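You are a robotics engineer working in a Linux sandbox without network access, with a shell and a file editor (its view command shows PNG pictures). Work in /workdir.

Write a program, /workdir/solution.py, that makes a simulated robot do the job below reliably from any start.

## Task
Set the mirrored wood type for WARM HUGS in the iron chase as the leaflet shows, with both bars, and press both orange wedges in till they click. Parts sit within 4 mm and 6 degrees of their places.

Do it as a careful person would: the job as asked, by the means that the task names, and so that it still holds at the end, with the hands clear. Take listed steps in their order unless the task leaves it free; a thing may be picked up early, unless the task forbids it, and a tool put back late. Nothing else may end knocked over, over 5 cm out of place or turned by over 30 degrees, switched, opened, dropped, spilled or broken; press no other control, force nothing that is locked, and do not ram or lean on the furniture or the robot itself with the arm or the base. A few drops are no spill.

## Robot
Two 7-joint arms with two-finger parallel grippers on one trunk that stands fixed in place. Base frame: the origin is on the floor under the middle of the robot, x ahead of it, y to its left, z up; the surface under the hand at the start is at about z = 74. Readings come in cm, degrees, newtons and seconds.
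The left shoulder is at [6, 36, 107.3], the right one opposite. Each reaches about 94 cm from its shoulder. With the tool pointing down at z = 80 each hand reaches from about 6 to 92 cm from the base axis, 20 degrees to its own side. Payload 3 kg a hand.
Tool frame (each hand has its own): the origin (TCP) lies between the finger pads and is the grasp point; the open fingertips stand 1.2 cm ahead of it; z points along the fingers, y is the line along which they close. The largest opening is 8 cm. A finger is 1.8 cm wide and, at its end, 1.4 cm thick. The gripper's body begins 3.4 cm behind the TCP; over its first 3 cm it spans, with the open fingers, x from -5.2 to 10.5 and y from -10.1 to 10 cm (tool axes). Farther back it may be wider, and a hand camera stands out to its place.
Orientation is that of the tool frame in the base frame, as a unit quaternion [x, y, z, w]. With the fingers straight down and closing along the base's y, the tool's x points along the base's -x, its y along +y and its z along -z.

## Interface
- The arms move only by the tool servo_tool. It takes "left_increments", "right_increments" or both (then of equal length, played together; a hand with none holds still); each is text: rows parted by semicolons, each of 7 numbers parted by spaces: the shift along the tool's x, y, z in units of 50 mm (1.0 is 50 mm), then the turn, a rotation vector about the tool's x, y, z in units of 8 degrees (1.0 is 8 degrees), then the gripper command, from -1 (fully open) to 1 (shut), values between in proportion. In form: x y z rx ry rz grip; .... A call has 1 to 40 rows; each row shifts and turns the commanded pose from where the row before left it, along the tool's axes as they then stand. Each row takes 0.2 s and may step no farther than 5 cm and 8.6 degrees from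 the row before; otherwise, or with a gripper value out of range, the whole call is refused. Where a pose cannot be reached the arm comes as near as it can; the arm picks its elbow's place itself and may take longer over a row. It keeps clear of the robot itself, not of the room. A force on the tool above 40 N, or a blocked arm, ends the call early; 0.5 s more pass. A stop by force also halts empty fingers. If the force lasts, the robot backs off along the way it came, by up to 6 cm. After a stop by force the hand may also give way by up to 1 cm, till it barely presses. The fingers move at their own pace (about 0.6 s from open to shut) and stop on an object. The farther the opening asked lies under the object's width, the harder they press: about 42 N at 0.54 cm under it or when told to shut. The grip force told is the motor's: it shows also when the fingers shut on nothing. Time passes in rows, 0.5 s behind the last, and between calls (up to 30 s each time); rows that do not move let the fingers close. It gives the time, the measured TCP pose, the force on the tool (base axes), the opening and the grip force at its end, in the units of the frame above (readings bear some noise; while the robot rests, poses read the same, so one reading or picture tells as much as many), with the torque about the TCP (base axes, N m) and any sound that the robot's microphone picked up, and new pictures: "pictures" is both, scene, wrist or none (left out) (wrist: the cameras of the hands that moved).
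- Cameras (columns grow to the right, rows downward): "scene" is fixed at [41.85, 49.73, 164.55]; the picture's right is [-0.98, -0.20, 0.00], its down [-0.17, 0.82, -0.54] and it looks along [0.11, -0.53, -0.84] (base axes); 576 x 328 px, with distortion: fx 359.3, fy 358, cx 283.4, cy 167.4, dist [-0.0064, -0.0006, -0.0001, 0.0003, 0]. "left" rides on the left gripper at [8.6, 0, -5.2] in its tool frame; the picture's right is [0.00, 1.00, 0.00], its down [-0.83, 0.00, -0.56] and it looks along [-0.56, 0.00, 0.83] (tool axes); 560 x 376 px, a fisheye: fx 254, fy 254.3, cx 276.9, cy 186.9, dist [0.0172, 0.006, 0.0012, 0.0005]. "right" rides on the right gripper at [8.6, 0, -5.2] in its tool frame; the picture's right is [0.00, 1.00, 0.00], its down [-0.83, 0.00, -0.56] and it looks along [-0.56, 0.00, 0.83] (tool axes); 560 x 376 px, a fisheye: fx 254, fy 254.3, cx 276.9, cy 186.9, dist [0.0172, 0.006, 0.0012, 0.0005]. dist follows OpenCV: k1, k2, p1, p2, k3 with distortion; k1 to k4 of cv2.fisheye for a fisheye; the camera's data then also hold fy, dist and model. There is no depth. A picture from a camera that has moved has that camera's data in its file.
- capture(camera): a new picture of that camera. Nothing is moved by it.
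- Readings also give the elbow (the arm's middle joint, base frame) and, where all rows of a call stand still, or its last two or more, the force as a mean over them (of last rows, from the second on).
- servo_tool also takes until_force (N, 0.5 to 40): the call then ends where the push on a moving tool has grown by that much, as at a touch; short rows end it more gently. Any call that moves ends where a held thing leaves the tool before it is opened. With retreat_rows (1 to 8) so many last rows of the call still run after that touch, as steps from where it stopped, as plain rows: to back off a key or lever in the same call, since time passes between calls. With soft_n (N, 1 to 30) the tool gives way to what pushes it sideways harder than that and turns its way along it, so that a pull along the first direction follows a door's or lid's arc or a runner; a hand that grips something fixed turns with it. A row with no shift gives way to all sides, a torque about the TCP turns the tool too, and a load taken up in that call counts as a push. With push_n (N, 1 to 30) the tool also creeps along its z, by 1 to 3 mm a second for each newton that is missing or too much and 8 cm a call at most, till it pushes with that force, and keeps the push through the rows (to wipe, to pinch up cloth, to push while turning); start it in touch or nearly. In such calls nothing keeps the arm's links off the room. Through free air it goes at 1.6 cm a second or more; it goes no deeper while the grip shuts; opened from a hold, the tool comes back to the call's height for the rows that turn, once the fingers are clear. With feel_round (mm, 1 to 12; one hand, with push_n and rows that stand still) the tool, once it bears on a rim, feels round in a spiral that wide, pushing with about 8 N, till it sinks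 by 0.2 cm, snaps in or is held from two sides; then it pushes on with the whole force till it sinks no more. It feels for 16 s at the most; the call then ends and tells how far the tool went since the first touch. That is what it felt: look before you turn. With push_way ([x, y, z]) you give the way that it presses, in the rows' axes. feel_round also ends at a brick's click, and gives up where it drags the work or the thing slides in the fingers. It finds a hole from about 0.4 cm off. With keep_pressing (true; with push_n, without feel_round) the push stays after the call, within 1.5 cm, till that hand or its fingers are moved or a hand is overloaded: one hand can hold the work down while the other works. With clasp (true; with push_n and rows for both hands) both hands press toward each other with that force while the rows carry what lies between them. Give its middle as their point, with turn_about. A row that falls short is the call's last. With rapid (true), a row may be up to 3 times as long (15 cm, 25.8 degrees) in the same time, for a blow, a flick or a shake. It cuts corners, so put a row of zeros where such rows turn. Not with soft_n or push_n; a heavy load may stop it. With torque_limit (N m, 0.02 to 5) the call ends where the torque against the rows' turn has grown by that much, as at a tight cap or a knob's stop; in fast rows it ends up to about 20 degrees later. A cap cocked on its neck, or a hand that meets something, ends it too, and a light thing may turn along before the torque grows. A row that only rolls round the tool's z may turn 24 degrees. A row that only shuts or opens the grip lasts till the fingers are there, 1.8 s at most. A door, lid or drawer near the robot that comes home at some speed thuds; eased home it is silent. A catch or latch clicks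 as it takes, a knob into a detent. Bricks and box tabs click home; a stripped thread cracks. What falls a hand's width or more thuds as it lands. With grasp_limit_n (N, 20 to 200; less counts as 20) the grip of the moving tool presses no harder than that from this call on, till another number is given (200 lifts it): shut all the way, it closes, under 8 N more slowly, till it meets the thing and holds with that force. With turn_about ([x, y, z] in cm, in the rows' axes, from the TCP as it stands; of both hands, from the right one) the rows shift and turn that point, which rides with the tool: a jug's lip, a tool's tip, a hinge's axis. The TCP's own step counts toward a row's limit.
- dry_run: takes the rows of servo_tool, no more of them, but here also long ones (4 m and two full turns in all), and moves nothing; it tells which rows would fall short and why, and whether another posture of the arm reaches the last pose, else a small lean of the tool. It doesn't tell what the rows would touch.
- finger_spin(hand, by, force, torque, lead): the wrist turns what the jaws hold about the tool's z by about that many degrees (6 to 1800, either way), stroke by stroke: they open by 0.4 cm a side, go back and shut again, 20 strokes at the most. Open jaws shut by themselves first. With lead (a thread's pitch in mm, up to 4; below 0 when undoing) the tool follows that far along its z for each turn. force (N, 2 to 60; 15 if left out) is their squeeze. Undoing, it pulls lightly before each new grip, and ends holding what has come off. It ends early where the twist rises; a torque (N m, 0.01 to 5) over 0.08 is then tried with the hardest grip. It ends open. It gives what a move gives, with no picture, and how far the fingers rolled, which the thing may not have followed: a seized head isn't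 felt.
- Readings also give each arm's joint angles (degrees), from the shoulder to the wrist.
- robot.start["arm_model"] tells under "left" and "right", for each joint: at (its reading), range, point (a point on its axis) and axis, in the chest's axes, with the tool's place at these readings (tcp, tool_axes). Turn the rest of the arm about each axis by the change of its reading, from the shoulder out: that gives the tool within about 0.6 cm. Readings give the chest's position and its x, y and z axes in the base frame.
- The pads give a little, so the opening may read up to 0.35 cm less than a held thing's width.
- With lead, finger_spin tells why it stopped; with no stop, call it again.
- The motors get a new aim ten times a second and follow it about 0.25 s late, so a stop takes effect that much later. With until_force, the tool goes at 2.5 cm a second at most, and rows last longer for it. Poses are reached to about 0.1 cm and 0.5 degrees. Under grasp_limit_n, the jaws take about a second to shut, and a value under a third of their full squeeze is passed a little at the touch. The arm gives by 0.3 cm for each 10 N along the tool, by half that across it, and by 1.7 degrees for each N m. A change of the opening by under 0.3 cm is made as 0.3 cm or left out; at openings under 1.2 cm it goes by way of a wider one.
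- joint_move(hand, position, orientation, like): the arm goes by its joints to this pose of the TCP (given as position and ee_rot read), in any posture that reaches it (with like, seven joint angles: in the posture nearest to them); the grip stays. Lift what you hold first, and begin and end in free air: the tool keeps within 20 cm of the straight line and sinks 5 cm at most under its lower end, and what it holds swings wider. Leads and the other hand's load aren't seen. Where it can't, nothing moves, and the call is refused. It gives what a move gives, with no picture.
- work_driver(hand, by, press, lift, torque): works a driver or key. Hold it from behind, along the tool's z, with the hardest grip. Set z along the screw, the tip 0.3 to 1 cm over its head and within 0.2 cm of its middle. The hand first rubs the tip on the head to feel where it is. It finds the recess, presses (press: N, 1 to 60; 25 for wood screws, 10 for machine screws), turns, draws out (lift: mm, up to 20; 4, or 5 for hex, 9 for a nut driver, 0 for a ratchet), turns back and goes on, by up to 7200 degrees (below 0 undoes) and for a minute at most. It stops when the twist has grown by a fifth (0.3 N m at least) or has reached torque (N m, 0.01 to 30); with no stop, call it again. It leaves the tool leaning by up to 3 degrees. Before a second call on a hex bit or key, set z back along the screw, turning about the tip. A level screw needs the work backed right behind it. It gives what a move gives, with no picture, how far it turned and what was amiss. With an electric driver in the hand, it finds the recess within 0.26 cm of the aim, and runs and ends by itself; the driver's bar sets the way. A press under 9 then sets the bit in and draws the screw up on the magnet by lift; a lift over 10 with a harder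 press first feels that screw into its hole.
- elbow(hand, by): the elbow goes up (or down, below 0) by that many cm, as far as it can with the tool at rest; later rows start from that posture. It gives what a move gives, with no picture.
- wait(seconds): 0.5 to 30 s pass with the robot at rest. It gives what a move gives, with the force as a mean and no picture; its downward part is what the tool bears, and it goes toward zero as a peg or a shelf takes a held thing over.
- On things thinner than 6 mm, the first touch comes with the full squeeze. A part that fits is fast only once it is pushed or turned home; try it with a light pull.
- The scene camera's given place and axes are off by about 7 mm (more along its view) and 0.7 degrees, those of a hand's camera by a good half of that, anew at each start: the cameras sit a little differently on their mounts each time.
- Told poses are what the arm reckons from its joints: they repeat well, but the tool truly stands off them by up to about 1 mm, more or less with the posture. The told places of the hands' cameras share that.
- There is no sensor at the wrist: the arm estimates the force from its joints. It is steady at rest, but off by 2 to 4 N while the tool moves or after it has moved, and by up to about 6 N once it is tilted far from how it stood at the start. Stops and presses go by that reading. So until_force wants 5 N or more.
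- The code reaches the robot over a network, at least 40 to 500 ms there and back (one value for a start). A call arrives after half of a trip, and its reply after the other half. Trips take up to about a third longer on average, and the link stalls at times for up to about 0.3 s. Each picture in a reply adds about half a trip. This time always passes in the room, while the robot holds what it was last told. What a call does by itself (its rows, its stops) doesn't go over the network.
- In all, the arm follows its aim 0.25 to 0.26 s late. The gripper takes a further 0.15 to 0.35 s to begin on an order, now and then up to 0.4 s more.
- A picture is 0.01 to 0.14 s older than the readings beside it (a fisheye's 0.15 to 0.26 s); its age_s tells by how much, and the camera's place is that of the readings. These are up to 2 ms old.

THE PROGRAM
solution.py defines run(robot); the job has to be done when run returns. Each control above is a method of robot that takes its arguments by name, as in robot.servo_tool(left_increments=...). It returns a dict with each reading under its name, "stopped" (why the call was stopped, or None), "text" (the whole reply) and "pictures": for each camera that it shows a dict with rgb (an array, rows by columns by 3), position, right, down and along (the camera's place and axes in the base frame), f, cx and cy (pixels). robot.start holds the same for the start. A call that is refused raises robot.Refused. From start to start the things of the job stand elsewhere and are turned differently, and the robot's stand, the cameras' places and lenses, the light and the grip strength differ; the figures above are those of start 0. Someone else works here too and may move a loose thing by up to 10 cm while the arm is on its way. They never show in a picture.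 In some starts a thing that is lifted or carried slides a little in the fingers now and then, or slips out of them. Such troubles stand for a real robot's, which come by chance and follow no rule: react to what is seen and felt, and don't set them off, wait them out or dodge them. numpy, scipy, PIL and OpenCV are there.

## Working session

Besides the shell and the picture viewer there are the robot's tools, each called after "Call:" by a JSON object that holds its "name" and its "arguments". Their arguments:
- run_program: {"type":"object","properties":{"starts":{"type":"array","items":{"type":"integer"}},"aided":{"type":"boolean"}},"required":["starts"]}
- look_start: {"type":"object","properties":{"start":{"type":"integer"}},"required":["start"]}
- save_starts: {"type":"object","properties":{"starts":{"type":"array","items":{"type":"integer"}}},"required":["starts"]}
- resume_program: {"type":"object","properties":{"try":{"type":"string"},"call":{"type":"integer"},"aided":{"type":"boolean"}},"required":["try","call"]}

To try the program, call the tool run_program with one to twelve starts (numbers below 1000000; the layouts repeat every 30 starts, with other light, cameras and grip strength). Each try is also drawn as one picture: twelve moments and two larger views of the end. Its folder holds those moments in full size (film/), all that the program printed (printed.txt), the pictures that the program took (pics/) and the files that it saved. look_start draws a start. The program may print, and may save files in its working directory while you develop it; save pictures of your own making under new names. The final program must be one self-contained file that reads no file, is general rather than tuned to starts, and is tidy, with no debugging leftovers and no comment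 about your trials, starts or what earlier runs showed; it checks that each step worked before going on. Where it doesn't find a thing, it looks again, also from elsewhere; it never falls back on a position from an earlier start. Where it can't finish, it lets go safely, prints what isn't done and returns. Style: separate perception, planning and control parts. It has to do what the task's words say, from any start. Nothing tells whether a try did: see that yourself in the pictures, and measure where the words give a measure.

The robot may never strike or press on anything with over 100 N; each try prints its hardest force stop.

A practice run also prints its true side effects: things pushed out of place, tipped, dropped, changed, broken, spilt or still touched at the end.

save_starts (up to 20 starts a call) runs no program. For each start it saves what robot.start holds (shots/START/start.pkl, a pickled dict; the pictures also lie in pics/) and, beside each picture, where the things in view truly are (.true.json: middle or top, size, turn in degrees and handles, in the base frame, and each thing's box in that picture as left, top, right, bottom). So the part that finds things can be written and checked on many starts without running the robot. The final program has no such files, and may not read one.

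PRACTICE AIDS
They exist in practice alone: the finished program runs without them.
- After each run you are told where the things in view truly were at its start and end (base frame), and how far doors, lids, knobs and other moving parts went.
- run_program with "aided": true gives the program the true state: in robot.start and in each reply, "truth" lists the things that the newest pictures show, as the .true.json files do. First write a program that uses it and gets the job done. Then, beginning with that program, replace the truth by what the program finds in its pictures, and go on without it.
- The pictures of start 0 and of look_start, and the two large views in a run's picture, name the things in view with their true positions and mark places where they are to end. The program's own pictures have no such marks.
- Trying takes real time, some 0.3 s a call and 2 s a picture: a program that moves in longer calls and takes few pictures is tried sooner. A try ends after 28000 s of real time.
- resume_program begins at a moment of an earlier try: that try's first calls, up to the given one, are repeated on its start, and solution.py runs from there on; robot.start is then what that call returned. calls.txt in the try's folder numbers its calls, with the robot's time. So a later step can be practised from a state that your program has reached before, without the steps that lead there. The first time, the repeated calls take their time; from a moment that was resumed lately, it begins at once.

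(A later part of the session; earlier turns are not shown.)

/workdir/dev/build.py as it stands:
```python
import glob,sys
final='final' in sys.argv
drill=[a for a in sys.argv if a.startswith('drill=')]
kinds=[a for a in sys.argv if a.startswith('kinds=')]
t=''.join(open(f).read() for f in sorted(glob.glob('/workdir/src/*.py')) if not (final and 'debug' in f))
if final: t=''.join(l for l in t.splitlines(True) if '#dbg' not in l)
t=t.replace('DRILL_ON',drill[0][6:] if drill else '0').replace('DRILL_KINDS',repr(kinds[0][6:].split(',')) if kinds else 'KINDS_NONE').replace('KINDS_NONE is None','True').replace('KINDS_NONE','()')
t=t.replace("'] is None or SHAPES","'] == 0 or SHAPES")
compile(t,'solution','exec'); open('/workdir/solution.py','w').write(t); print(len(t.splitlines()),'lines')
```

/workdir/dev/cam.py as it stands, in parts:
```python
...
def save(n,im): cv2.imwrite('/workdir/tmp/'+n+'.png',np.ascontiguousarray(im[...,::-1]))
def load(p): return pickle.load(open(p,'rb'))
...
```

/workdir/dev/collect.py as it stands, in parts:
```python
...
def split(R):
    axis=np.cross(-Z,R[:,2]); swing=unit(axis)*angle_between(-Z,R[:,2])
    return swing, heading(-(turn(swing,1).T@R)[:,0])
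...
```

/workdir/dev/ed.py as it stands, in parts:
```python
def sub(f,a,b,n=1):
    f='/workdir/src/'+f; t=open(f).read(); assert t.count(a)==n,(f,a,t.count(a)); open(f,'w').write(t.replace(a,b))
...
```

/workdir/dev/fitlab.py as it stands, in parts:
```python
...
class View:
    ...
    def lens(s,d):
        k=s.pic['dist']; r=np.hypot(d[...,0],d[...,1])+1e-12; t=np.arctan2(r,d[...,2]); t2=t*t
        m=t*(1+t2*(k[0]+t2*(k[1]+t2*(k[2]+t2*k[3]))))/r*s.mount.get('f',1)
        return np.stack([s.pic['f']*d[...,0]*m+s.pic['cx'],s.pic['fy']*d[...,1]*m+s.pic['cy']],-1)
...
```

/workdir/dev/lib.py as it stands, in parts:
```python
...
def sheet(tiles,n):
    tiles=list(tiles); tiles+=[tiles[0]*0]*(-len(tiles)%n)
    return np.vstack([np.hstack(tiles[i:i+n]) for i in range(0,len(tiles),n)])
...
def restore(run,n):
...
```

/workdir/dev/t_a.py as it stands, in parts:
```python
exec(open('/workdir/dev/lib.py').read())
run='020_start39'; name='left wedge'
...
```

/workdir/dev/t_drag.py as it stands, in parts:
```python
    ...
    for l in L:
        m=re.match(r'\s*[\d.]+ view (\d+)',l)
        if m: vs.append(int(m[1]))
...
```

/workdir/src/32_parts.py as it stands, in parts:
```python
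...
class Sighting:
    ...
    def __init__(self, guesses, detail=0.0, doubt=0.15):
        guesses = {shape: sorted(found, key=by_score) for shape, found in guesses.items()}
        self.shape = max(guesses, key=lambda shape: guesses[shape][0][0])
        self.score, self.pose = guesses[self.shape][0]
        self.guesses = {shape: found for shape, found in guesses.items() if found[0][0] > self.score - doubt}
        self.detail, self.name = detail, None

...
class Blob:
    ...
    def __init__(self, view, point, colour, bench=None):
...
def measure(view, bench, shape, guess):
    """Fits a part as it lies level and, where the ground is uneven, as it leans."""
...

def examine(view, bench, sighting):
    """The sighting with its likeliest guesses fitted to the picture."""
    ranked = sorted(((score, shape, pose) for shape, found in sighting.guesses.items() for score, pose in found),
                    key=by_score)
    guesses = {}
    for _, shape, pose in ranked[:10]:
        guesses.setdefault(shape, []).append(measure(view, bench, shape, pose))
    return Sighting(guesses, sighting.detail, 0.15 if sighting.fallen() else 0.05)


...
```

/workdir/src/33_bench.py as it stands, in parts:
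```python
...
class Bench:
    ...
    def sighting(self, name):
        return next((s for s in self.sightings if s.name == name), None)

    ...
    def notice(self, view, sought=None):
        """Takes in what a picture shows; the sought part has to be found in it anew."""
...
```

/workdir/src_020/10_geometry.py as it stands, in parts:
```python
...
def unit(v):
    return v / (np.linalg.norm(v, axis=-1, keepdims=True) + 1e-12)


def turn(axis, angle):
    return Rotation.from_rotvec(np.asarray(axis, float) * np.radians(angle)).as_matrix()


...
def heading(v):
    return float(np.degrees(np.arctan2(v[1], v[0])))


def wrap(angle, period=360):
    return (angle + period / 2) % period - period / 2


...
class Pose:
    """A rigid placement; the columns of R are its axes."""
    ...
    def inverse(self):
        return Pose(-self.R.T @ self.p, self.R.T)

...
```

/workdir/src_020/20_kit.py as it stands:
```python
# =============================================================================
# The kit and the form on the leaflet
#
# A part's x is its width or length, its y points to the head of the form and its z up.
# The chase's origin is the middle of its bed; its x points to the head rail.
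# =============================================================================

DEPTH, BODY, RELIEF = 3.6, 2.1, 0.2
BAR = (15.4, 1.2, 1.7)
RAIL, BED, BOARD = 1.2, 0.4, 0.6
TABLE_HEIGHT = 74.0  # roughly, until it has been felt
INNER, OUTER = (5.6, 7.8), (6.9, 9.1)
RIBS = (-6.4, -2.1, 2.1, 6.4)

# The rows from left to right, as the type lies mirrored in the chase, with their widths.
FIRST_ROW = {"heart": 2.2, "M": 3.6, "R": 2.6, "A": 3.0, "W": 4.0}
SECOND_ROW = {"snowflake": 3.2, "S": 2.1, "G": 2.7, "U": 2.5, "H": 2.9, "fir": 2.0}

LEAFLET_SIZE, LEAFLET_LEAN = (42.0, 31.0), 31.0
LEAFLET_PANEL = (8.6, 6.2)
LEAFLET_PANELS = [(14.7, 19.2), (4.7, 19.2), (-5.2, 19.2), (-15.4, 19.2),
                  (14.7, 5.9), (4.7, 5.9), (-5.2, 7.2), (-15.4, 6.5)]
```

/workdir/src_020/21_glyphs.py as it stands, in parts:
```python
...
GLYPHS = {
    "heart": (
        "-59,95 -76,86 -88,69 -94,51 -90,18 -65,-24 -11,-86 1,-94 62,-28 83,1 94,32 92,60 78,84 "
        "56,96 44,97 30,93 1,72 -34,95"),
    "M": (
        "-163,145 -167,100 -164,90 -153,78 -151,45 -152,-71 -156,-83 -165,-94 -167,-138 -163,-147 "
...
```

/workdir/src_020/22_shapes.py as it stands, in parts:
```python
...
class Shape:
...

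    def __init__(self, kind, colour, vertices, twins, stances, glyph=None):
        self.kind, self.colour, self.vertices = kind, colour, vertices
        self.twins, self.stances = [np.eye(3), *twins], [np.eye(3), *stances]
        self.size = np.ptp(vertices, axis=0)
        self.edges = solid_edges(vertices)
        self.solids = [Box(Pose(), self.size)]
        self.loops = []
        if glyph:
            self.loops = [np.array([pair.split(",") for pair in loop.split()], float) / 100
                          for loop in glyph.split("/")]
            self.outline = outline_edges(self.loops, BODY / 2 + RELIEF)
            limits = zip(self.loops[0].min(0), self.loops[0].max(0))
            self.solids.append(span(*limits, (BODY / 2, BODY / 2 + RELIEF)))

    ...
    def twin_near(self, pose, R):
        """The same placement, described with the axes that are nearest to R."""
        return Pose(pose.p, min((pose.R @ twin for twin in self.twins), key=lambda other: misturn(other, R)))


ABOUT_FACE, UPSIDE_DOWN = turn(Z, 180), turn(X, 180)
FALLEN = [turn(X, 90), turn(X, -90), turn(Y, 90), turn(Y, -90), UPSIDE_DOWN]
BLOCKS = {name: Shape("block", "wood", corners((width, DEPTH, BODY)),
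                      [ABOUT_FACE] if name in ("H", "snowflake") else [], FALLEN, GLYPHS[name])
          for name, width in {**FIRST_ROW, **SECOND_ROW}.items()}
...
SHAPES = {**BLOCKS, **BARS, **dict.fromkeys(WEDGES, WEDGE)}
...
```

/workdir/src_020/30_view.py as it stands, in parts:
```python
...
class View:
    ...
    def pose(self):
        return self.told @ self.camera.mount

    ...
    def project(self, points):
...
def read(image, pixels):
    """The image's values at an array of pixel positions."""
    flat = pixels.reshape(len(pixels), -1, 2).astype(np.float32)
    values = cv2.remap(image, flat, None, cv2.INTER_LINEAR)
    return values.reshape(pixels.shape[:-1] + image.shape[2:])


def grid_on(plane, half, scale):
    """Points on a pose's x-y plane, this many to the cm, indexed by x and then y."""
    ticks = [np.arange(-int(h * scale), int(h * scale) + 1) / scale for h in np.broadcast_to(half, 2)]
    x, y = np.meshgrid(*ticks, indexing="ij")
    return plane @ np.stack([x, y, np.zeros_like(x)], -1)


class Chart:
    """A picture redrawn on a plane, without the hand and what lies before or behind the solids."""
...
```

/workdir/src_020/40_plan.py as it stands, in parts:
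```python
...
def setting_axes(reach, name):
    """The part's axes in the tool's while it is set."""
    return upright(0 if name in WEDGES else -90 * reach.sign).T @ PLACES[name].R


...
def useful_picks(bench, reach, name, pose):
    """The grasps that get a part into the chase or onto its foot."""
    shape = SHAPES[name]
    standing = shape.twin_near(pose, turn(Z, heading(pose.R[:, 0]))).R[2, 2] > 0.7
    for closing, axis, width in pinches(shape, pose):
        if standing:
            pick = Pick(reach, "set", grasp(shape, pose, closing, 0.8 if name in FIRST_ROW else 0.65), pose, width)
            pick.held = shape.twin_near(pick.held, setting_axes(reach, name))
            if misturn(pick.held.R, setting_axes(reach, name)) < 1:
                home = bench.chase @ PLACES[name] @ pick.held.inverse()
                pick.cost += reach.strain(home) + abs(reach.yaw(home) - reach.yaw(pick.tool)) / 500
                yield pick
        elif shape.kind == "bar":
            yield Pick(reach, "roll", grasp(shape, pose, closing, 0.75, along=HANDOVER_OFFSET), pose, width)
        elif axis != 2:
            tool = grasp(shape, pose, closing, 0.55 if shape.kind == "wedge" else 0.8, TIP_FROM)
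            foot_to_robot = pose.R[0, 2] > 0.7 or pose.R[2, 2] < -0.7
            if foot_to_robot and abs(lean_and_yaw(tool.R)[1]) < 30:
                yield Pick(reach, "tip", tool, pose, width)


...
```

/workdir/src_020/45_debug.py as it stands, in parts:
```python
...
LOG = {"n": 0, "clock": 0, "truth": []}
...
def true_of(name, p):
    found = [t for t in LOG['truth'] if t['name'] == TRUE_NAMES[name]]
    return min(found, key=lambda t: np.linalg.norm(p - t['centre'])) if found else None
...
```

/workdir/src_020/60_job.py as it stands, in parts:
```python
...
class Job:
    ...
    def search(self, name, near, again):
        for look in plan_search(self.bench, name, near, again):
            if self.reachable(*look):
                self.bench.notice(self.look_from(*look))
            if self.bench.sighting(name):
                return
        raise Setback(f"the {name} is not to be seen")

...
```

```bash
cd /workdir && python dev/sum.py '021*'; grep -n -B12 -A25 "SETBACK" runs/021_start63/log.txt | cut -c1-200; grep -n -B10 -A12 "SETBACK G" runs/021_start66/log.txt | cut -c1-200; du -sh runs; df -h /workdir | tail -1
```

```text
start60 E39 J81 F19 heart M~ M R A W 2 reglet snow S~ S G U H fir 2 stick leftw~ leftw~ leftw^ leftw 2 rightw~ rightw^ rightw P17 P19
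start61 E45 J78 F15 heart M R A~ A W 2 reglet snow S G U H fir 2 stick 2 leftw~ leftw^ leftw rightw~ rightw^ rightw P13 P17
start62 E47 J64 F21 heart~ heart M R A W~ W reglet snow S G U H fir !547drop fir !563drop fir 2 stick@ stick 2 leftw~ leftw^ leftw rightw~ rightw^ rightw P22 P20
start63 E44 J62 F19 heart M~ M R A~ A W~ W reglet snow S G~ G U~ U !600<at its place yet> H fir stick 2 leftw~ leftw~ leftw^ leftw rightw~ rightw^ rightw P20 P16
start64 E42 J70 F19 heart M R~ R A~ A 2 W 2 reglet snow S G~ G U H fir stick leftw~ leftw^ leftw rightw~ rightw^ rightw P19 P19
start65 E39 J61 F18 heart M R A W~ W 2 reglet snow S~ S~ S~ S~ S G~ G U H fir 2 stick leftw~ leftw^ leftw rightw^ rightw P16 P19
start66 E40 J74 F19 heart M R~ R A~ A !261drop A W~ !307drop W~ W 2 reglet snow S G !481<something at the G> G U H fir stick leftw~ !680drop leftw~ leftw~ leftw^ leftw rightw~ rightw^ rightw P20 P19
start67 E42 J79 F23 heart M~ M R A W 2 reglet snow S~ S G U H fir stick leftw~ leftw^ leftw rightw~ rightw^ rightw P16 P23
start68 E44 J65 F22 heart~ heart M~ M R A W~ W 2 reglet snow S G U~ U !546drop U H fir stick leftw~ !710drop leftw^ leftw 2 rightw~ rightw^ rightw P17 P22
start69 E42 J78 F21 heart M R A W !253drop W 2 reglet snow S~ S G U H fir stick leftw~ leftw^ leftw rightw~ rightw^ rightw P18 P22
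start70 E43 J81 F21 heart~ heart M R A W reglet snow !362drop snow S~ S !435drop S G !485drop G U~ U H fir 2 stick leftw~ leftw^ leftw rightw^ rightw P14 P21
start71 E47 J67 F16 heart M R A W~ W 2 reglet snow S~ S G~ G U H fir 2 stick leftw~ leftw^ leftw 2 rightw~ rightw^ rightw P17 P13
435- 587.8 chase [-0.02  0.08  0.  ] 0.16 0.92
436- 589.1    . l [64.1   1.33 80.44] [-0.06  0.03  0.02] 0.4 F [-1.2  0.6  0.2] w 3.54 J 9/46/24 E 28/123    
437- 591.2    . l [64.1   1.33 78.71] [-0.06 -0.02 -0.08] 0.4 F [ 0.1 -0.6 -0.1] w 3.54 J 10/48/23 E 27/122 8   
438- 593.4    . l [64.45  1.74 78.71] [-0.13 -0.15  0.01] 0.5 F [ 0.  -4.2 -0.9] w 3.54 J 9/48/23 E 28/122    
439- 594.9    . l [64.27  1.53 78.72] [ 0.05  0.03 -0.01] 0.4 F [ 1.  -2.2 -1.3] w 3.54 J 9/48/23 E 27/122    
440- 596.2    . l [64.27  1.53 78.72] [ 0.02  0.04 -0.01] 0.4 F [ 1.  -0.1  0.8] w 4.02 J 9/48/23 E 27/122    
441- 598.0    . l [64.27  1.53 82.61] [ 0.04  0.06 -0.03] 0.4 F [ 0.3  0.3 -0.7] w 4.02 J 8/44/25 E 28/124    
442- 599.3    . l [64.28  1.55 82.54] [0.03 0.02 0.04] 0.5 F [ 0.4  0.2 -0.7] w 7.99 J 8/44/25 E 28/124    
443- 600.2    . l [64.29  1.55 82.55] [0.02 0.02 0.03] 0.5 F [ 0.4  0.2 -0.6] w 7.99 J 8/44/25 E 28/124    
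444- 600.2 view 67 left
445- 600.2 chase [ 0.04 -0.1  -0.02] 0.11 0.89
446- 600.2 SET U 0.32 [-0.03  0.44 -0.  ] [0.   0.04 0.17] vs truth [ 0.09  1.07 -0.08] yaw 0.3 tilt 0/0
447: 600.2 SETBACK U the U is not at its place yet
448- 601.7    . l [64.29  1.55 82.55] [0.02 0.02 0.03] 0.5 F [ 0.3  0.3 -0.5] w 7.99 J 8/44/25 E 28/124    
449- 602.6    . l [64.29  1.55 82.98] [-0.01 -0.01 -0.09] 0.4 F [-0.1 -1.6 -0.8] w 7.99 J 8/43/25 E 28/125    
450- 604.8    . l [64.34  1.55 83.61] [ 0.02 -0.04  0.  ] 0.7 F [ 0.2 -0.1 -1.5] w 7.99 J 3/45/31 E 30/124    
451- 605.9    . l [64.35  1.54 83.61] [ 0.   -0.04  0.01] 0.7 F [ 0.6  0.2 -1.5] w 7.99 J 3/45/31 E 30/124    
452- 605.9 view 68 left
453- 605.9 SIGHT U 0.95 14.07 [64.39  0.86 76.02] -89.70 0.00 vs truth [ 0.09 -0.04 -0.08] yaw 0.3 tilt 0/0 [0.95]
454- 609.4    . l [78.22 38.66 82.13] [ 0.29 -0.11  0.02] 0.7 F [0.7 0.  1.2] w 7.99 J -16/51/18 E 41/120    
455- 610.4    . l [78.47 38.56 82.15] [ 0.04 -0.02  0.  ] 0.9 F [ 0.9 -0.9  1.5] w 7.99 J -16/51/18 E 41/120    
456- 610.4 view 69 left
457- 610.4 SIGHT H 0.97 15.17 [78.26 38.6  75.63] -76.57 0.01 vs truth [ 0.06  0.   -0.07] yaw 0.4 tilt 0/0 [0.97, 0.97]
458- 610.4 PICK H left set [78.27 38.6  77.23] ([-0.01  0.    0.  ] -76.57) 0.26
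459- 612.8    . l [78.27 38.6  79.43] [-0.02 -0.04 -0.05] 0.8 F [ 1.1 -0.3 -0.2] w 5.40 J -15/53/17 E 41/119    
460- 614.7    . l [78.27 38.6  77.23] [-0.05 -0.    0.03] 0.8 F [ 0.2 -0.3  0.9] w 5.40 J -15/56/17 E 41/118 8   
461- 616.9    . l [78.27 38.6  77.23] [-0.05 -0.    0.02] 0.8 F [ 0.3 -0.3  0.8] w 3.54 J -15/56/17 E 41/118    
462- 618.2    . l [78.27 38.6  80.98] [ 0.03  0.01 -0.  ] 0.6 F [-0.1  0.2  1.3] w 3.54 J -16/52/18 E 41/120    
463- 623.9    . l [64.13 -2.08 80.98] [-0.29  0.04  0.06] 0.7 F [-0.6 -0.1  0. ] w 3.54 J 12/48/24 E 26/122    
464- 624.8    . l [63.87 -2.04 81.03] [-0.06  0.04 -0.  ] 0.7 F [0.1 0.  0.2] w 3.54 J 12/48/24 E 26/122    
465- 624.8 view 70 left
466- 624.8 HOLD H 0.92 [-0.03 -0.01 -0.06] [-0.14  0.33  0.03] vs truth [ 0.05 -0.05  0.08] yaw 0.2 tilt 0/0
467- 624.8 chase [-0.04  0.01  0.03] 0.12 0.91
468- 626.1    . l [64.1  -2.03 80.41] [-0.1  -0.03 -0.01] 0.8 F [-1.9  0.3 -0.2] w 3.54 J 12/49/24 E 26/122    
469- 628.2    . l [64.1  -2.03 78.73] [ 0.   -0.   -0.08] 0.8 F [-0.2 -1.1  0.4] w 3.54 J 13/51/24 E 26/121 8   
470- 631.4    . l [64.46 -1.   78.73] [-0.1  -0.1  -0.03] 0.8 F [-2.9 -2.6 -0.3] w 3.54 J 12/51/24 E 26/121    
471- 633.0    . l [64.31 -1.16 78.7 ] [-0.04  0.   -0.04] 0.8 F [ 0.1 -0.6 -0.3] w 3.54 J 12/50/24 E 26/121    
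472- 634.3    . l [64.31 -1.16 78.7 ] [-0.04 -0.01 -0.04] 0.8 F [ 0.  -0.6  0. ] w 4.02 J 12/50/24 E 26/121    
388- 469.2 SET S 0.98 [-0.02  0.01  0.01] [ 0.08  0.07 -0.5 ] vs truth [ 0.02 -0.01 -0.11] yaw -0.8 tilt 0/0
389- 470.8    . r [59.26  1.58 89.96] [-0.01  0.   -0.04] 0.2 F [ 0.4  0.5 -2.1] w 8.00 J 4/34/34 E -29/129    
390- 473.4    . r [ 40. -42. 100.] [-0.04 -0.01  0.  ] 0.2 F [-0.5  0.6 -0.3] w 8.00 J -10/-31/0 E -34/138 UNWIND   
391- 476.6    . l [71.15  7.95 82.11] [-0.17 -0.16 -0.05] 0.3 F [-1.1  1.2  0.2] w 8.00 J 16/46/9 E 26/122    
392- 477.4    . l [70.99  7.8  82.06] [0.02 0.02 0.02] 0.1 F [-0.7  0.8 -0.4] w 8.00 J 16/46/8 E 26/122    
393- 477.4 view 60 left
394- 477.4 SIGHT G 1.03 15.94 [71.13  8.1  75.61] 42.38 0.01 vs truth [ 0.03  0.1  -0.09] yaw 0.4 tilt 0/0 [1.03]
395- 477.4 PICK G left set [71.13  8.1  77.21] ([-0.01 -0.01  0.  ] 42.38) 0.49
396- 479.8    . l [71.13  8.1  79.41] [-0.03 -0.    0.03] 0.5 F [-0.1 -0.4  0.1] w 5.40 J 16/49/8 E 26/121    
397- 481.7    . l [71.13  8.1  77.21] [ 0.04 -0.    0.91] 0.3 F [-1.1 -0.2  1.4] w 5.40 J 16/51/8 E 26/120 8 stopped in row 6 (left hand): the force on the tool changed by as much as was asked; the co
398: 481.7 SETBACK G the fingers met something at the G
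399- 482.7    . l [71.12  8.1  78.12] [ 0.07 -0.01  0.03] 0.3 F [-0.8 -0.8  2.9] w 6.01 J 16/51/8 E 26/120    
400- 484.1    . l [71.12  8.1  82.96] [0.01 0.01 0.02] 0.3 F [-0.3 -0.9 -2.1] w 6.01 J 16/45/8 E 26/123    
401- 485.9    . l [71.13  8.1  82.11] [-0.03  0.03  0.02] 0.2 F [-0.7 -0.4 -0.5] w 8.00 J 12/47/13 E 27/122    
402- 486.8    . l [71.12  8.11 82.12] [-0.02  0.02  0.02] 0.3 F [-0.6 -0.3 -0.6] w 8.00 J 12/47/13 E 27/122    
403- 486.8 view 61 left
404- 486.8 SIGHT G 1.03 17.66 [66.76 11.98 75.61] 41.32 0.02 vs truth [ 0.06  0.08 -0.09] yaw -0.7 tilt 0/0 [1.03]
405- 486.8 PICK G left set [66.76 11.98 77.21] ([-0.02 -0.02  0.  ] 41.32) 0.43
406- 489.1    . l [66.76 11.98 79.41] [ 0.04 -0.   -0.01] 0.1 F [-0.8 -0.4  0.8] w 5.40 J 14/41/7 E 28/125    
407- 490.9    . l [66.76 11.98 77.21] [0.06 0.01 0.02] 0.1 F [-0.2 -0.3  1.4] w 5.40 J 14/43/6 E 27/124 8   
408- 492.6    . l [66.76 11.98 77.21] [ 0.06 -0.    0.02] 0.1 F [-0.2 -0.2  1.3] w 3.54 J 14/43/6 E 27/124    
409- 493.8    . l [66.76 11.98 80.96] [0.04 0.01 0.02] 0.1 F [-1.1 -2.7 -0.8] w 3.54 J 14/39/7 E 28/126    
410- 498.9    . l [59.02 -1.12 80.96] [-0.07 -0.    0.06] 0.3 F [0.4 0.9 1.8] w 3.54 J 4/44/32 E 29/125    
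7.0G	runs
/dev/vda        252G  8.6G   73G  11% /
```

```bash
cd /workdir && cat > dev/t_sym.py <<'E'
exec(open('/workdir/dev/lib.py').read())
import re
acc={}
for run in sorted(glob.glob('/workdir/runs/021*'))+sorted(glob.glob('/workdir/runs/017*')):
    run=run.split('/')[-1]; n=None
    for l in open(f'/workdir/runs/{run}/log.txt'):
        m=re.search(r' view (\d+)',l)
        if m: n=int(m[1])
        m=re.search(r'SIGHT (H|snowflake|S) (\S+) (\S+) \[(.*?)\] (\S+) (\S+)',l)
        if m and float(m[2])>0.9:
            v,B=restore(run,n); name=m[1]; p=np.array(m[4].split(),float); yaw=float(m[5])
            LOG['truth']=v.truth; t=true_of(name,p)
            if not t: continue
            if abs(wrap(yaw-t['yaw']))>90: yaw+=180
            ch=Chart(v,Pose(p,turn(Z,yaw))@Pose((0,0,BODY/2+RELIEF)),2.3,50)
            acc.setdefault(name,[]).append(read(v.lens['rgb'].astype(np.float32),ch.pixels))
rows=[]
for k,a in acc.items():
    m=np.mean(a,0); r=m[::-1,::-1]; print(k,len(a),np.abs(m-r).mean())
    rows+= [np.clip(x,0,255).astype(np.uint8).swapaxes(0,1)[::-1] for x in (m*1.3,r*1.3,128+3*(m-r))]
save('a',sheet(rows,3))
E
python dev/t_sym.py
```

```text
snowflake 24 5.4129424
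S 33 8.780912
H 26 3.9731226
```

View /workdir/tmp/a.png

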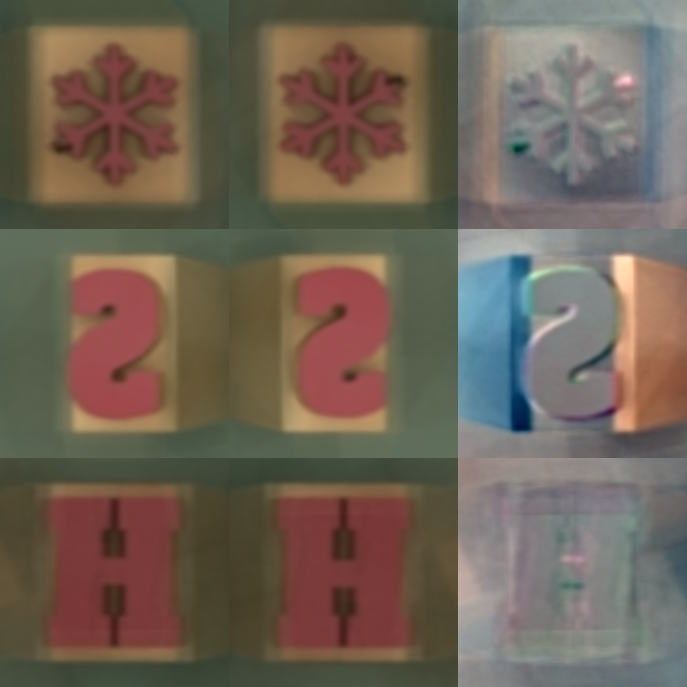

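```bash
cd /workdir && cat > dev/t_sym.py <<'E'
exec(open('/workdir/dev/lib.py').read())
import re
data={}
for run in sorted(glob.glob('/workdir/runs/02[01]*'))+sorted(glob.glob('/workdir/runs/01[789]*')):
    run=run.split('/')[-1]; n=None
    for l in open(f'/workdir/runs/{run}/log.txt'):
        m=re.search(r' view (\d+)',l)
        if m: n=int(m[1])
        m=re.search(r'SIGHT (H|snowflake|S) (\S+) (\S+) \[(.*?)\] (\S+) (\S+)',l)
        if m and float(m[2])>0.8 and float(m[6])<3:
            v,B=restore(run,n); name=m[1]; p=np.array(m[4].split(),float); yaw=float(m[5])
            LOG['truth']=v.truth; t=true_of(name,p)
            if not t: continue
            if abs(wrap(yaw-t['yaw']))>90: yaw+=180
            data.setdefault(name,[]).append((run,n,p,yaw))
pickle.dump(data,open('/workdir/tmp/sym.pkl','wb'))
rows=[]
for k,L in data.items():
    top=[];sides=[[] for _ in range(4)]
    for run,n,p,yaw in L:
        v,B=restore(run,n); pose=Pose(p,turn(Z,yaw)); im=v.lens['rgb'].astype(np.float32)
        g=lambda pl: cv2.remap(im,v.project(grid_on(pl,2.0,80)).astype(np.float32),None,cv2.INTER_CUBIC)
        top.append(g(pose@Pose((0,0,BODY/2+RELIEF))))
        for i in range(4):
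            nrm=turn(Z,90*i)@X; pl=pose@Pose(nrm*SHAPES[k].size/2,np.column_stack([np.cross(Z,nrm),Z,nrm]))
            if pl.R[:,2]@unit(v.pose.p-pl.p)>0.3: sides[i].append(g(pl))
    print(k,len(top),[len(s) for s in sides])
    for a in [top]+sides:
        rows.append(np.clip(np.mean(a,0)*1.6,0,255).astype(np.uint8).swapaxes(0,1)[::-1] if a else rows[0]*0)
save('a',sheet(rows,5))
E
python dev/t_sym.py; cat src/21_glyphs.py | cut -c1-200 | grep -A6 '"H"\|"snowflake"'
```

```text
snowflake 43 [10, 7, 15, 11]
S 57 [39, 3, 12, 5]
H 38 [20, 0, 18, 0]
    "snowflake": (
        "1,140 -6,134 -13,118 -30,115 -36,108 -34,100 -11,71 -10,42 -15,30 -25,31 -52,49 -63,79 "
        "-70,87 -80,86 -92,72 -111,75 -118,70 -117,60 -106,47 -113,30 -110,22 -97,19 -63,24 -36,9 "
        "-31,1 -38,-8 -64,-22 -96,-17 -109,-19 -113,-28 -106,-45 -116,-57 -119,-66 -111,-73 "
        "-91,-70 -80,-84 -70,-85 -63,-77 -53,-48 -29,-31 -15,-28 -10,-40 -11,-69 -34,-97 -36,-106 "
        "-30,-113 -13,-115 -4,-135 4,-138 11,-132 18,-116 35,-113 41,-106 38,-96 16,-69 15,-41 "
        "20,-28 34,-31 58,-48 69,-79 75,-85 85,-84 97,-70 116,-73 123,-68 122,-58 111,-45 118,-28 "
--
    "H": (
        "-126,146 -131,137 -131,100 -115,71 -116,-75 -131,-104 -131,-137 -128,-146 -117,-152 "
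        "-19,-152 -12,-149 -1,-135 6,-146 16,-152 115,-152 124,-148 129,-135 129,-102 115,-79 "
        "113,-67 112,66 115,80 128,96 127,143 118,148 18,150 4,143 -1,132 -9,145 -20,150 -111,149 "
        "/ -4,-26 15,-29 20,-42 19,-77 4,-95 -1,-106 -7,-94 -19,-82 -22,-73 -21,-35 -15,-28 / "
        "-1,96 17,80 20,72 19,38 14,30 7,28 -14,29 -22,40 -21,77"),
    "fir": (
```

View /workdir/tmp/a.png

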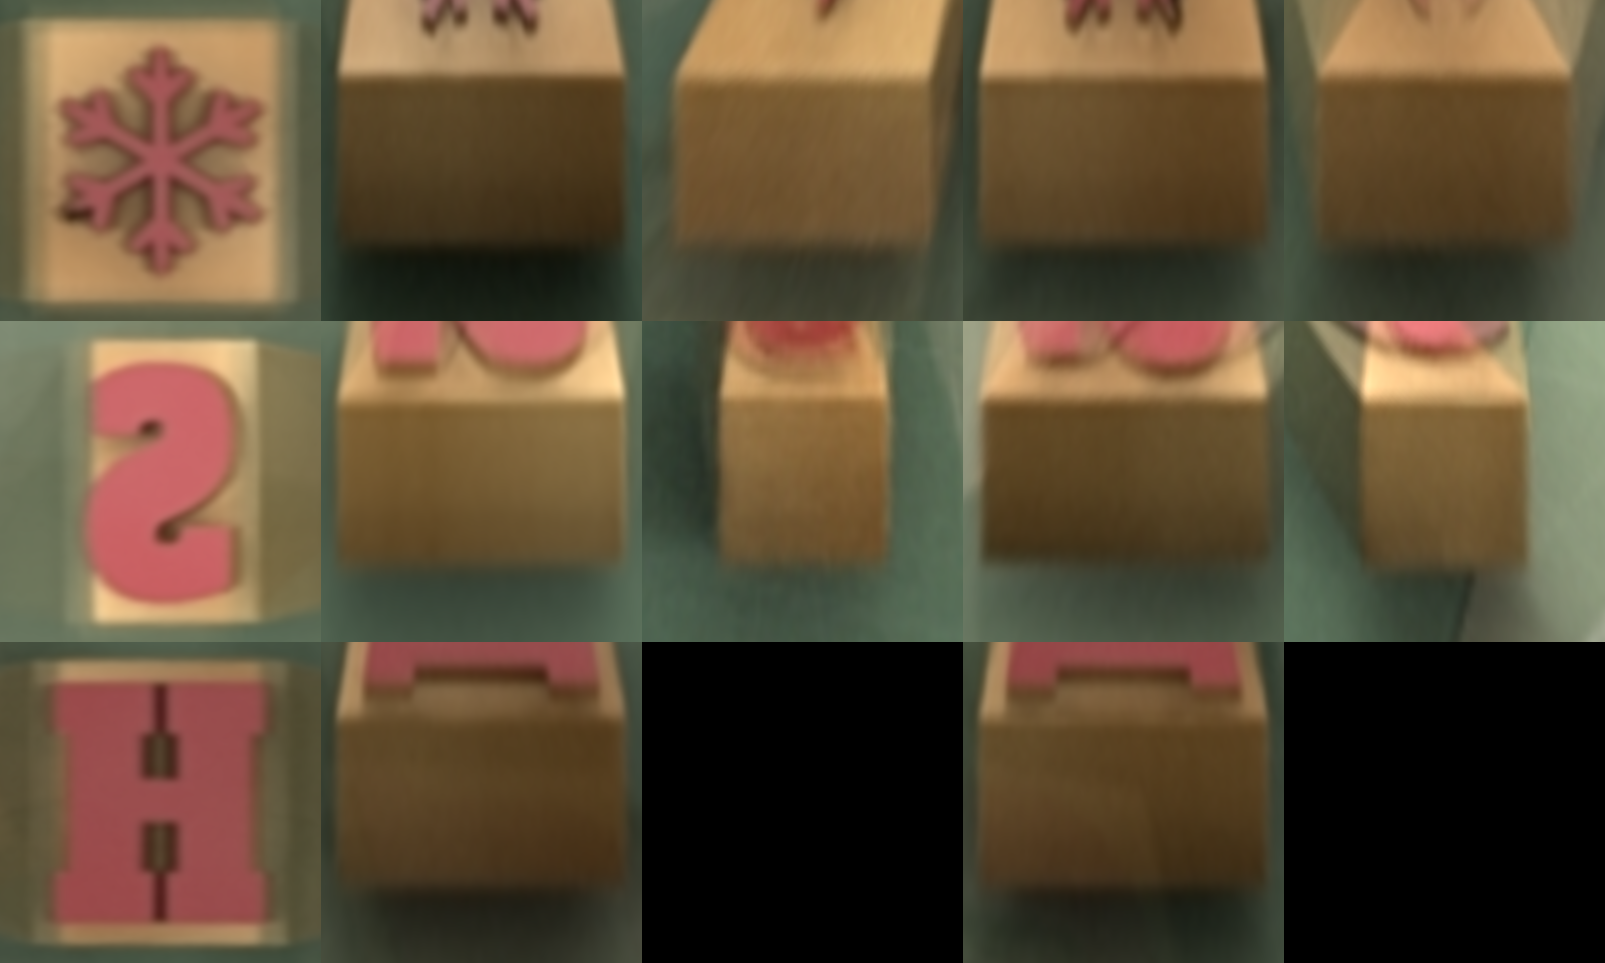

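```bash
cd /workdir && cat > dev/t_sym2.py <<'E'
exec(open('/workdir/dev/lib.py').read())
data=pickle.load(open('/workdir/tmp/sym.pkl','rb'))
out=[]
for run,n,p,yaw in data['H']:
    v,B=restore(run,n); pose=Pose(p,turn(Z,yaw)); im=v.lens['rgb'].astype(np.float32)
    face=pose@Pose((0,0,BODY/2+RELIEF))
    ys=np.arange(-1.8,1.801,0.01)
    def prof(xs,img):
        P=face@np.stack(np.broadcast_arrays(np.array(xs)[:,None],ys[None],0*ys[None]),-1)
        return cv2.remap(img,v.project(P).astype(np.float32),None,cv2.INTER_CUBIC).mean(0)
    def edge(pr,y0,sgn):
        d=np.clip(sgn*np.gradient(pr),0,None)**2*(np.abs(ys-y0)<0.15); return (d*ys).sum()/d.sum()
    red=im[...,0]
    c=prof(np.linspace(-.12,.12,5),red); o=prof(np.r_[np.linspace(-1.1,-.4,8),np.linspace(.4,1.1,8)],v.ink)
    e=[edge(c,.28,-1),edge(c,-.28,1),edge(o,1.5,-1),edge(o,-1.5,1)]
    eye=face.inverse()@v.pose.p
    out.append(((e[0]+e[1])/2-(e[2]+e[3])/2,eye[1]/eye[2],eye[0]/eye[2]))
out=np.array(out); print(np.round(out.T,3)); print(out[:,0].mean(),out[:,0].std(),(out[:,0]>0).mean())
out=[]
for run,n,p,yaw in data['snowflake']:
    v,B=restore(run,n); pose=Pose(p,turn(Z,yaw)); im=v.lens['rgb'].astype(np.float32).sum(-1)
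    r=[]
    for s in (1,-1):
        P=pose@Pose((-1.1*s,-0.7*s,BODY/2+0.1)); r.append(read(im,v.project(grid_on(P,(0.12,0.06),50))).mean())
    out.append(np.log(r[0]/r[1]))
print(np.round(out,2))
E
python dev/t_sym2.py
```

```text
[[ 0.03  0.02 -0.05 -0.02  0.03  0.03  0.02  0.03  0.03  0.04  0.02  0.04  0.07  0.01 -0.05  0.03  0.01  0.03  0.03  0.02  0.03  0.03  0.02  0.02  0.05  0.02  0.03  0.03  0.04  0.05  0.01  0.03
   0.03  0.04  0.06  0.01  0.03  0.02]
 [-0.01 -0.01 -0.01  0.29  0.01  0.02 -0.01 -0.    0.01 -0.06 -0.02 -0.03 -0.06 -0.01  0.01 -0.01  0.07 -0.05 -0.03  0.01  0.05  0.01  0.    0.07 -0.01 -0.03 -0.01 -0.03  0.   -0.44  0.05 -0.02
  -0.01  0.02  0.05  0.04  0.    0.03]
 [ 0.79  0.84 -0.82 -0.82 -0.83 -0.82  0.82  0.77  0.8  -0.8   0.82 -0.83 -0.85  0.82  0.84 -0.79 -0.87  0.79  0.77  0.82 -0.88  0.85  0.83 -0.75  0.84 -0.83 -0.81  0.82  0.8   0.68 -0.9   0.8
   0.86  0.77 -0.77 -0.82 -0.84 -0.8 ]]
0.024522540546341464 0.021914261842116162 0.9210526315789473
[-0.75 -0.49 -0.72 -0.29 -0.15 -0.17 -0.45 -0.42  0.04 -0.43 -0.68 -0.62 -0.34 -0.65 -0.59  0.04 -0.69 -0.76 -0.29 -0.04 -0.01 -0.3  -0.06  0.12 -0.03  0.06 -1.02 -0.45 -0.12 -0.14 -1.   -0.71 -0.45
 -0.53  0.14 -0.08 -0.12 -0.31 -0.04 -0.49 -0.47 -0.57 -0.25]
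```

```bash
cd /workdir && cat > dev/t_sym3.py <<'E'
exec(open('/workdir/dev/lib.py').read())
data=pickle.load(open('/workdir/tmp/sym.pkl','rb'))
q="-131,150 -131,88 -116,88 -116,-88 -131,-88 -131,-150 131,-150 131,-88 116,-88 116,88 131,88 131,150"
rows=[]
for name,z in (('snowflake',BODY/2),('snowflake',BODY/2+0.1),('H',BODY/2+RELIEF)):
    ims=[]
    for run,n,p,yaw in data[name]:
        v,B=restore(run,n); pose=Pose(p,turn(Z,yaw))
        im=np.log(v.rgb.mean(-1)+8).astype(np.float32)
        a=read(im,v.project(grid_on(pose@Pose((0,0,z)),1.8,100))); a=cv2.GaussianBlur(a,(0,0),4); ims.append(a-a[::-1,::-1])
    ims=np.array(ims); t=ims.mean(0)/ims.std(0).clip(1e-3)
    i=np.unravel_index(t.argmin(),t.shape); print(name,z,(np.array(i)-180)/100,t.min(),(ims[:,i[0],i[1]]<0).mean(),np.sort(ims[:,i[0],i[1]])[-6:])
    rows.append(np.clip(128+t*60,0,255).astype(np.uint8).T[::-1][...,None].repeat(3,2))
save('a',sheet(rows,3))
E
python dev/t_sym3.py; sed -n 1,64p src/21_glyphs.py | head -12
```

```text
snowflake 1.05 [ 0.12 -1.64] -1.0804251 0.8604651162790697 [0.   0.03 0.06 0.08 0.13 0.17]
snowflake 1.1500000000000001 [-1.07 -0.74] -1.329411 0.8837209302325582 [-0.    0.    0.03  0.04  0.04  0.12]
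H 1.25 [ 0.12 -0.17] -1.4628168 0.9473684210526315 [-0.01 -0.01 -0.01 -0.01  0.    0.05]
# Outlines of the inked faces, upright, in 0.1 mm from the middle of the block.
GLYPHS = {
    "heart": (
        "-59,95 -76,86 -88,69 -94,51 -90,18 -65,-24 -11,-86 1,-94 62,-28 83,1 94,32 92,60 78,84 "
        "56,96 44,97 30,93 1,72 -34,95"),
    "M": (
        "-163,145 -167,100 -164,90 -153,78 -151,45 -152,-71 -156,-83 -165,-94 -167,-138 -163,-147 "
        "-147,-151 -69,-151 -55,-143 -52,-97 -64,-80 -67,-59 -66,-27 -60,-10 -50,-33 -20,-143 "
        "-8,-151 21,-151 31,-140 65,-18 72,-7 77,-21 79,-68 63,-100 68,-148 74,-152 152,-152 "
        "161,-146 163,-103 150,-73 148,-1 150,77 163,100 164,135 158,148 137,151 38,151 30,148 "
        "23,138 7,78 -4,57 -13,69 -29,132 -37,147 -57,151 -151,151"),
    "R": (
```

View /workdir/tmp/a.png

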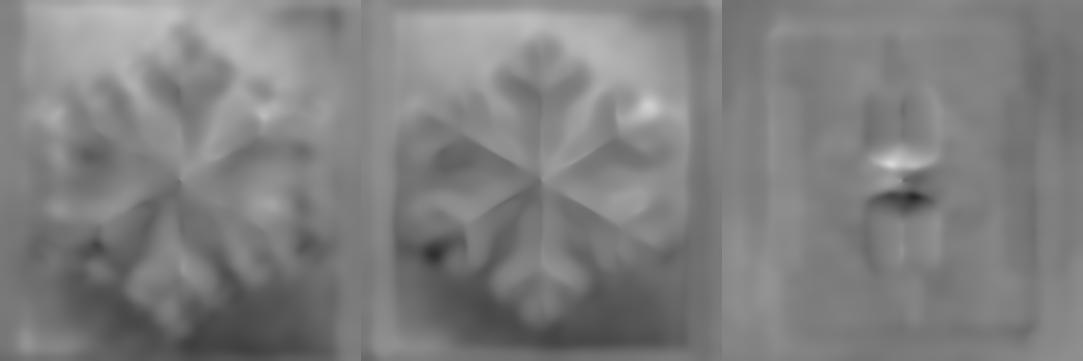

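```bash
cd /workdir && cat > dev/t_sym4.py <<'E'
exec(open('/workdir/dev/lib.py').read())
data=pickle.load(open('/workdir/tmp/sym.pkl','rb'))
for name,c in (('snowflake',(-1.05,-0.68)),('H',(0,-0.22))):
    V=[(restore(run,n)[0],Pose(p,turn(Z,yaw))) for run,n,p,yaw in data[name]]
    res=[]
    for dx,dy,half,ch in itertools.product((-.08,-.04,0,.04,.08),(-.08,-.04,0,.04),((.04,.04),(.1,.04),(.16,.04),(.12,.08)),('mean','red','ink','green')):
        r=[]
        for v,pose in V:
            im={'mean':lambda:v.rgb.mean(-1),'red':lambda:v.rgb[...,0].copy(),'green':lambda:v.rgb[...,1].copy(),'ink':lambda:v.ink*100}[ch]()
            a,b=(read(im,v.project(grid_on(pose@Pose((s*(c[0]+dx),s*(c[1]+dy),BODY/2+RELIEF)),half,50))).mean()+5 for s in (1,-1)); r.append(np.log(a/b))
        r=np.array(r); res.append((r.mean()/r.std(),(r<0).mean(),c[0]+dx,c[1]+dy,half,ch))
    for x in sorted(res)[:5]+sorted(res,key=lambda x:(-x[1],x[0]))[:4]: print(name,np.round(x[:4],2),x[4:])
E
python dev/t_sym4.py
```

```text
snowflake [-2.41  1.   -1.13 -0.72] ((0.04, 0.04), 'ink')
snowflake [-2.38  0.98 -1.13 -0.68] ((0.12, 0.08), 'ink')
snowflake [-2.38  1.   -1.13 -0.72] ((0.1, 0.04), 'ink')
snowflake [-2.37  1.   -1.13 -0.76] ((0.04, 0.04), 'ink')
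snowflake [-2.36  1.   -1.13 -0.72] ((0.12, 0.08), 'ink')
snowflake [-2.41  1.   -1.13 -0.72] ((0.04, 0.04), 'ink')
snowflake [-2.38  1.   -1.13 -0.72] ((0.1, 0.04), 'ink')
snowflake [-2.37  1.   -1.13 -0.76] ((0.04, 0.04), 'ink')
snowflake [-2.36  1.   -1.13 -0.72] ((0.12, 0.08), 'ink')
H [-1.65  0.95  0.04 -0.18] ((0.16, 0.04), 'red')
H [-1.62  0.95  0.08 -0.18] ((0.04, 0.04), 'red')
H [-1.61  0.95  0.08 -0.18] ((0.16, 0.04), 'red')
H [-1.61  0.95  0.   -0.18] ((0.16, 0.04), 'red')
H [-1.6   0.95  0.08 -0.18] ((0.1, 0.04), 'red')
H [-1.41  0.97 -0.04 -0.3 ] ((0.04, 0.04), 'ink')
H [-1.4   0.97  0.   -0.3 ] ((0.04, 0.04), 'ink')
H [-1.34  0.97 -0.04 -0.3 ] ((0.1, 0.04), 'ink')
H [-1.34  0.97 -0.04 -0.3 ] ((0.12, 0.08), 'ink')
```

```bash
cd /workdir && cat > dev/e1.py <<'E'
exec(open('/workdir/dev/ed.py').read())
sub('20_kit.py','''LEAFLET_SIZE, LEAFLET_LEAN''','''# These faces look nearly the same head down.  Each has a spot towards its foot with less ink than the one opposite.
BARE_SPOTS = {"H": (0, -0.3), "snowflake": (-1.13, -0.72)}

LEAFLET_SIZE, LEAFLET_LEAN''')
sub('22_shapes.py','''    def __init__(self, kind, colour, vertices, twins, stances, glyph=None):
        self.kind, self.colour, self.vertices = kind, colour, vertices
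''','''    def __init__(self, kind, colour, vertices, twins, stances, glyph=None, bare_spot=None):
        self.kind, self.colour, self.vertices, self.bare_spot = kind, colour, vertices, bare_spot
''')
sub('22_shapes.py','''[ABOUT_FACE] if name in ("H", "snowflake") else [], FALLEN, GLYPHS[name])''','''[ABOUT_FACE] * (name in BARE_SPOTS), FALLEN, GLYPHS[name], BARE_SPOTS.get(name))''')
sub('32_parts.py','''def examine(view, bench, sighting):''','''def head_up(view, shape, pose):
    """Of the two ways round that a nearly symmetric block can stand, the likelier one."""
    if not shape.bare_spot or pose.R[2, 2] < 0.5:
        return pose
    spot = Pose((*shape.bare_spot, BODY / 2 + RELIEF))
    return min((pose @ Pose(R=twin) for twin in shape.twins),
               key=lambda way: read(view.ink, view.project(grid_on(way @ spot, 0.04, 50))).mean())


def examine(view, bench, sighting):''')
sub('32_parts.py','''        guesses.setdefault(shape, []).append(measure(view, bench, shape, pose))
''','''        score, pose = measure(view, bench, shape, pose)
        guesses.setdefault(shape, []).append((score, head_up(view, shape, pose)))
''')
sub('40_plan.py','''            pick.held = shape.twin_near(pick.held, setting_axes(reach, name))
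''','''            if shape.kind != "block":
                pick.held = shape.twin_near(pick.held, setting_axes(reach, name))
''')
E
python dev/e1.py && cat > dev/t_sym5.py <<'E'
exec(open('/workdir/dev/lib.py').read())
from multiprocessing import Pool
data=pickle.load(open('/workdir/tmp/sym.pkl','rb'))
def f(a):
    name,(run,n,p,yaw)=a
    v,B=restore(run,n); B.notice(v,sought=name); s=B.sighting(name)
    if not s: return name,run,n,None
    g=s.guesses[SHAPES[name]][0][1]
    return name,run,n,abs(wrap(heading(g.R[:,0])-yaw))<90
with Pool(4) as P: R=P.map(f,[(k,x) for k in ('H','snowflake') for x in data[k]])
for k in ('H','snowflake'): print(k,np.mean([r[3]==True for r in R if r[0]==k]),[r[1:] for r in R if r[0]==k and r[3]!=True])
E
nproc; time python dev/t_sym5.py
```

```text
2
H 0.9736842105263158 [('017_start45', 62, False)]
snowflake 1.0 []
real	0m37.340s
user	1m11.909s
sys	0m0.342s
```

```bash
cd /workdir && python dev/build.py && rm -rf runs/01[2-5]_* 2>/dev/null; ls runs | cut -c1-3 | uniq | tr '\n' ' '
```

```text
2321 lines
003 004 005 006 007 008 009 010 011 016 017 018 019 020 021 
```

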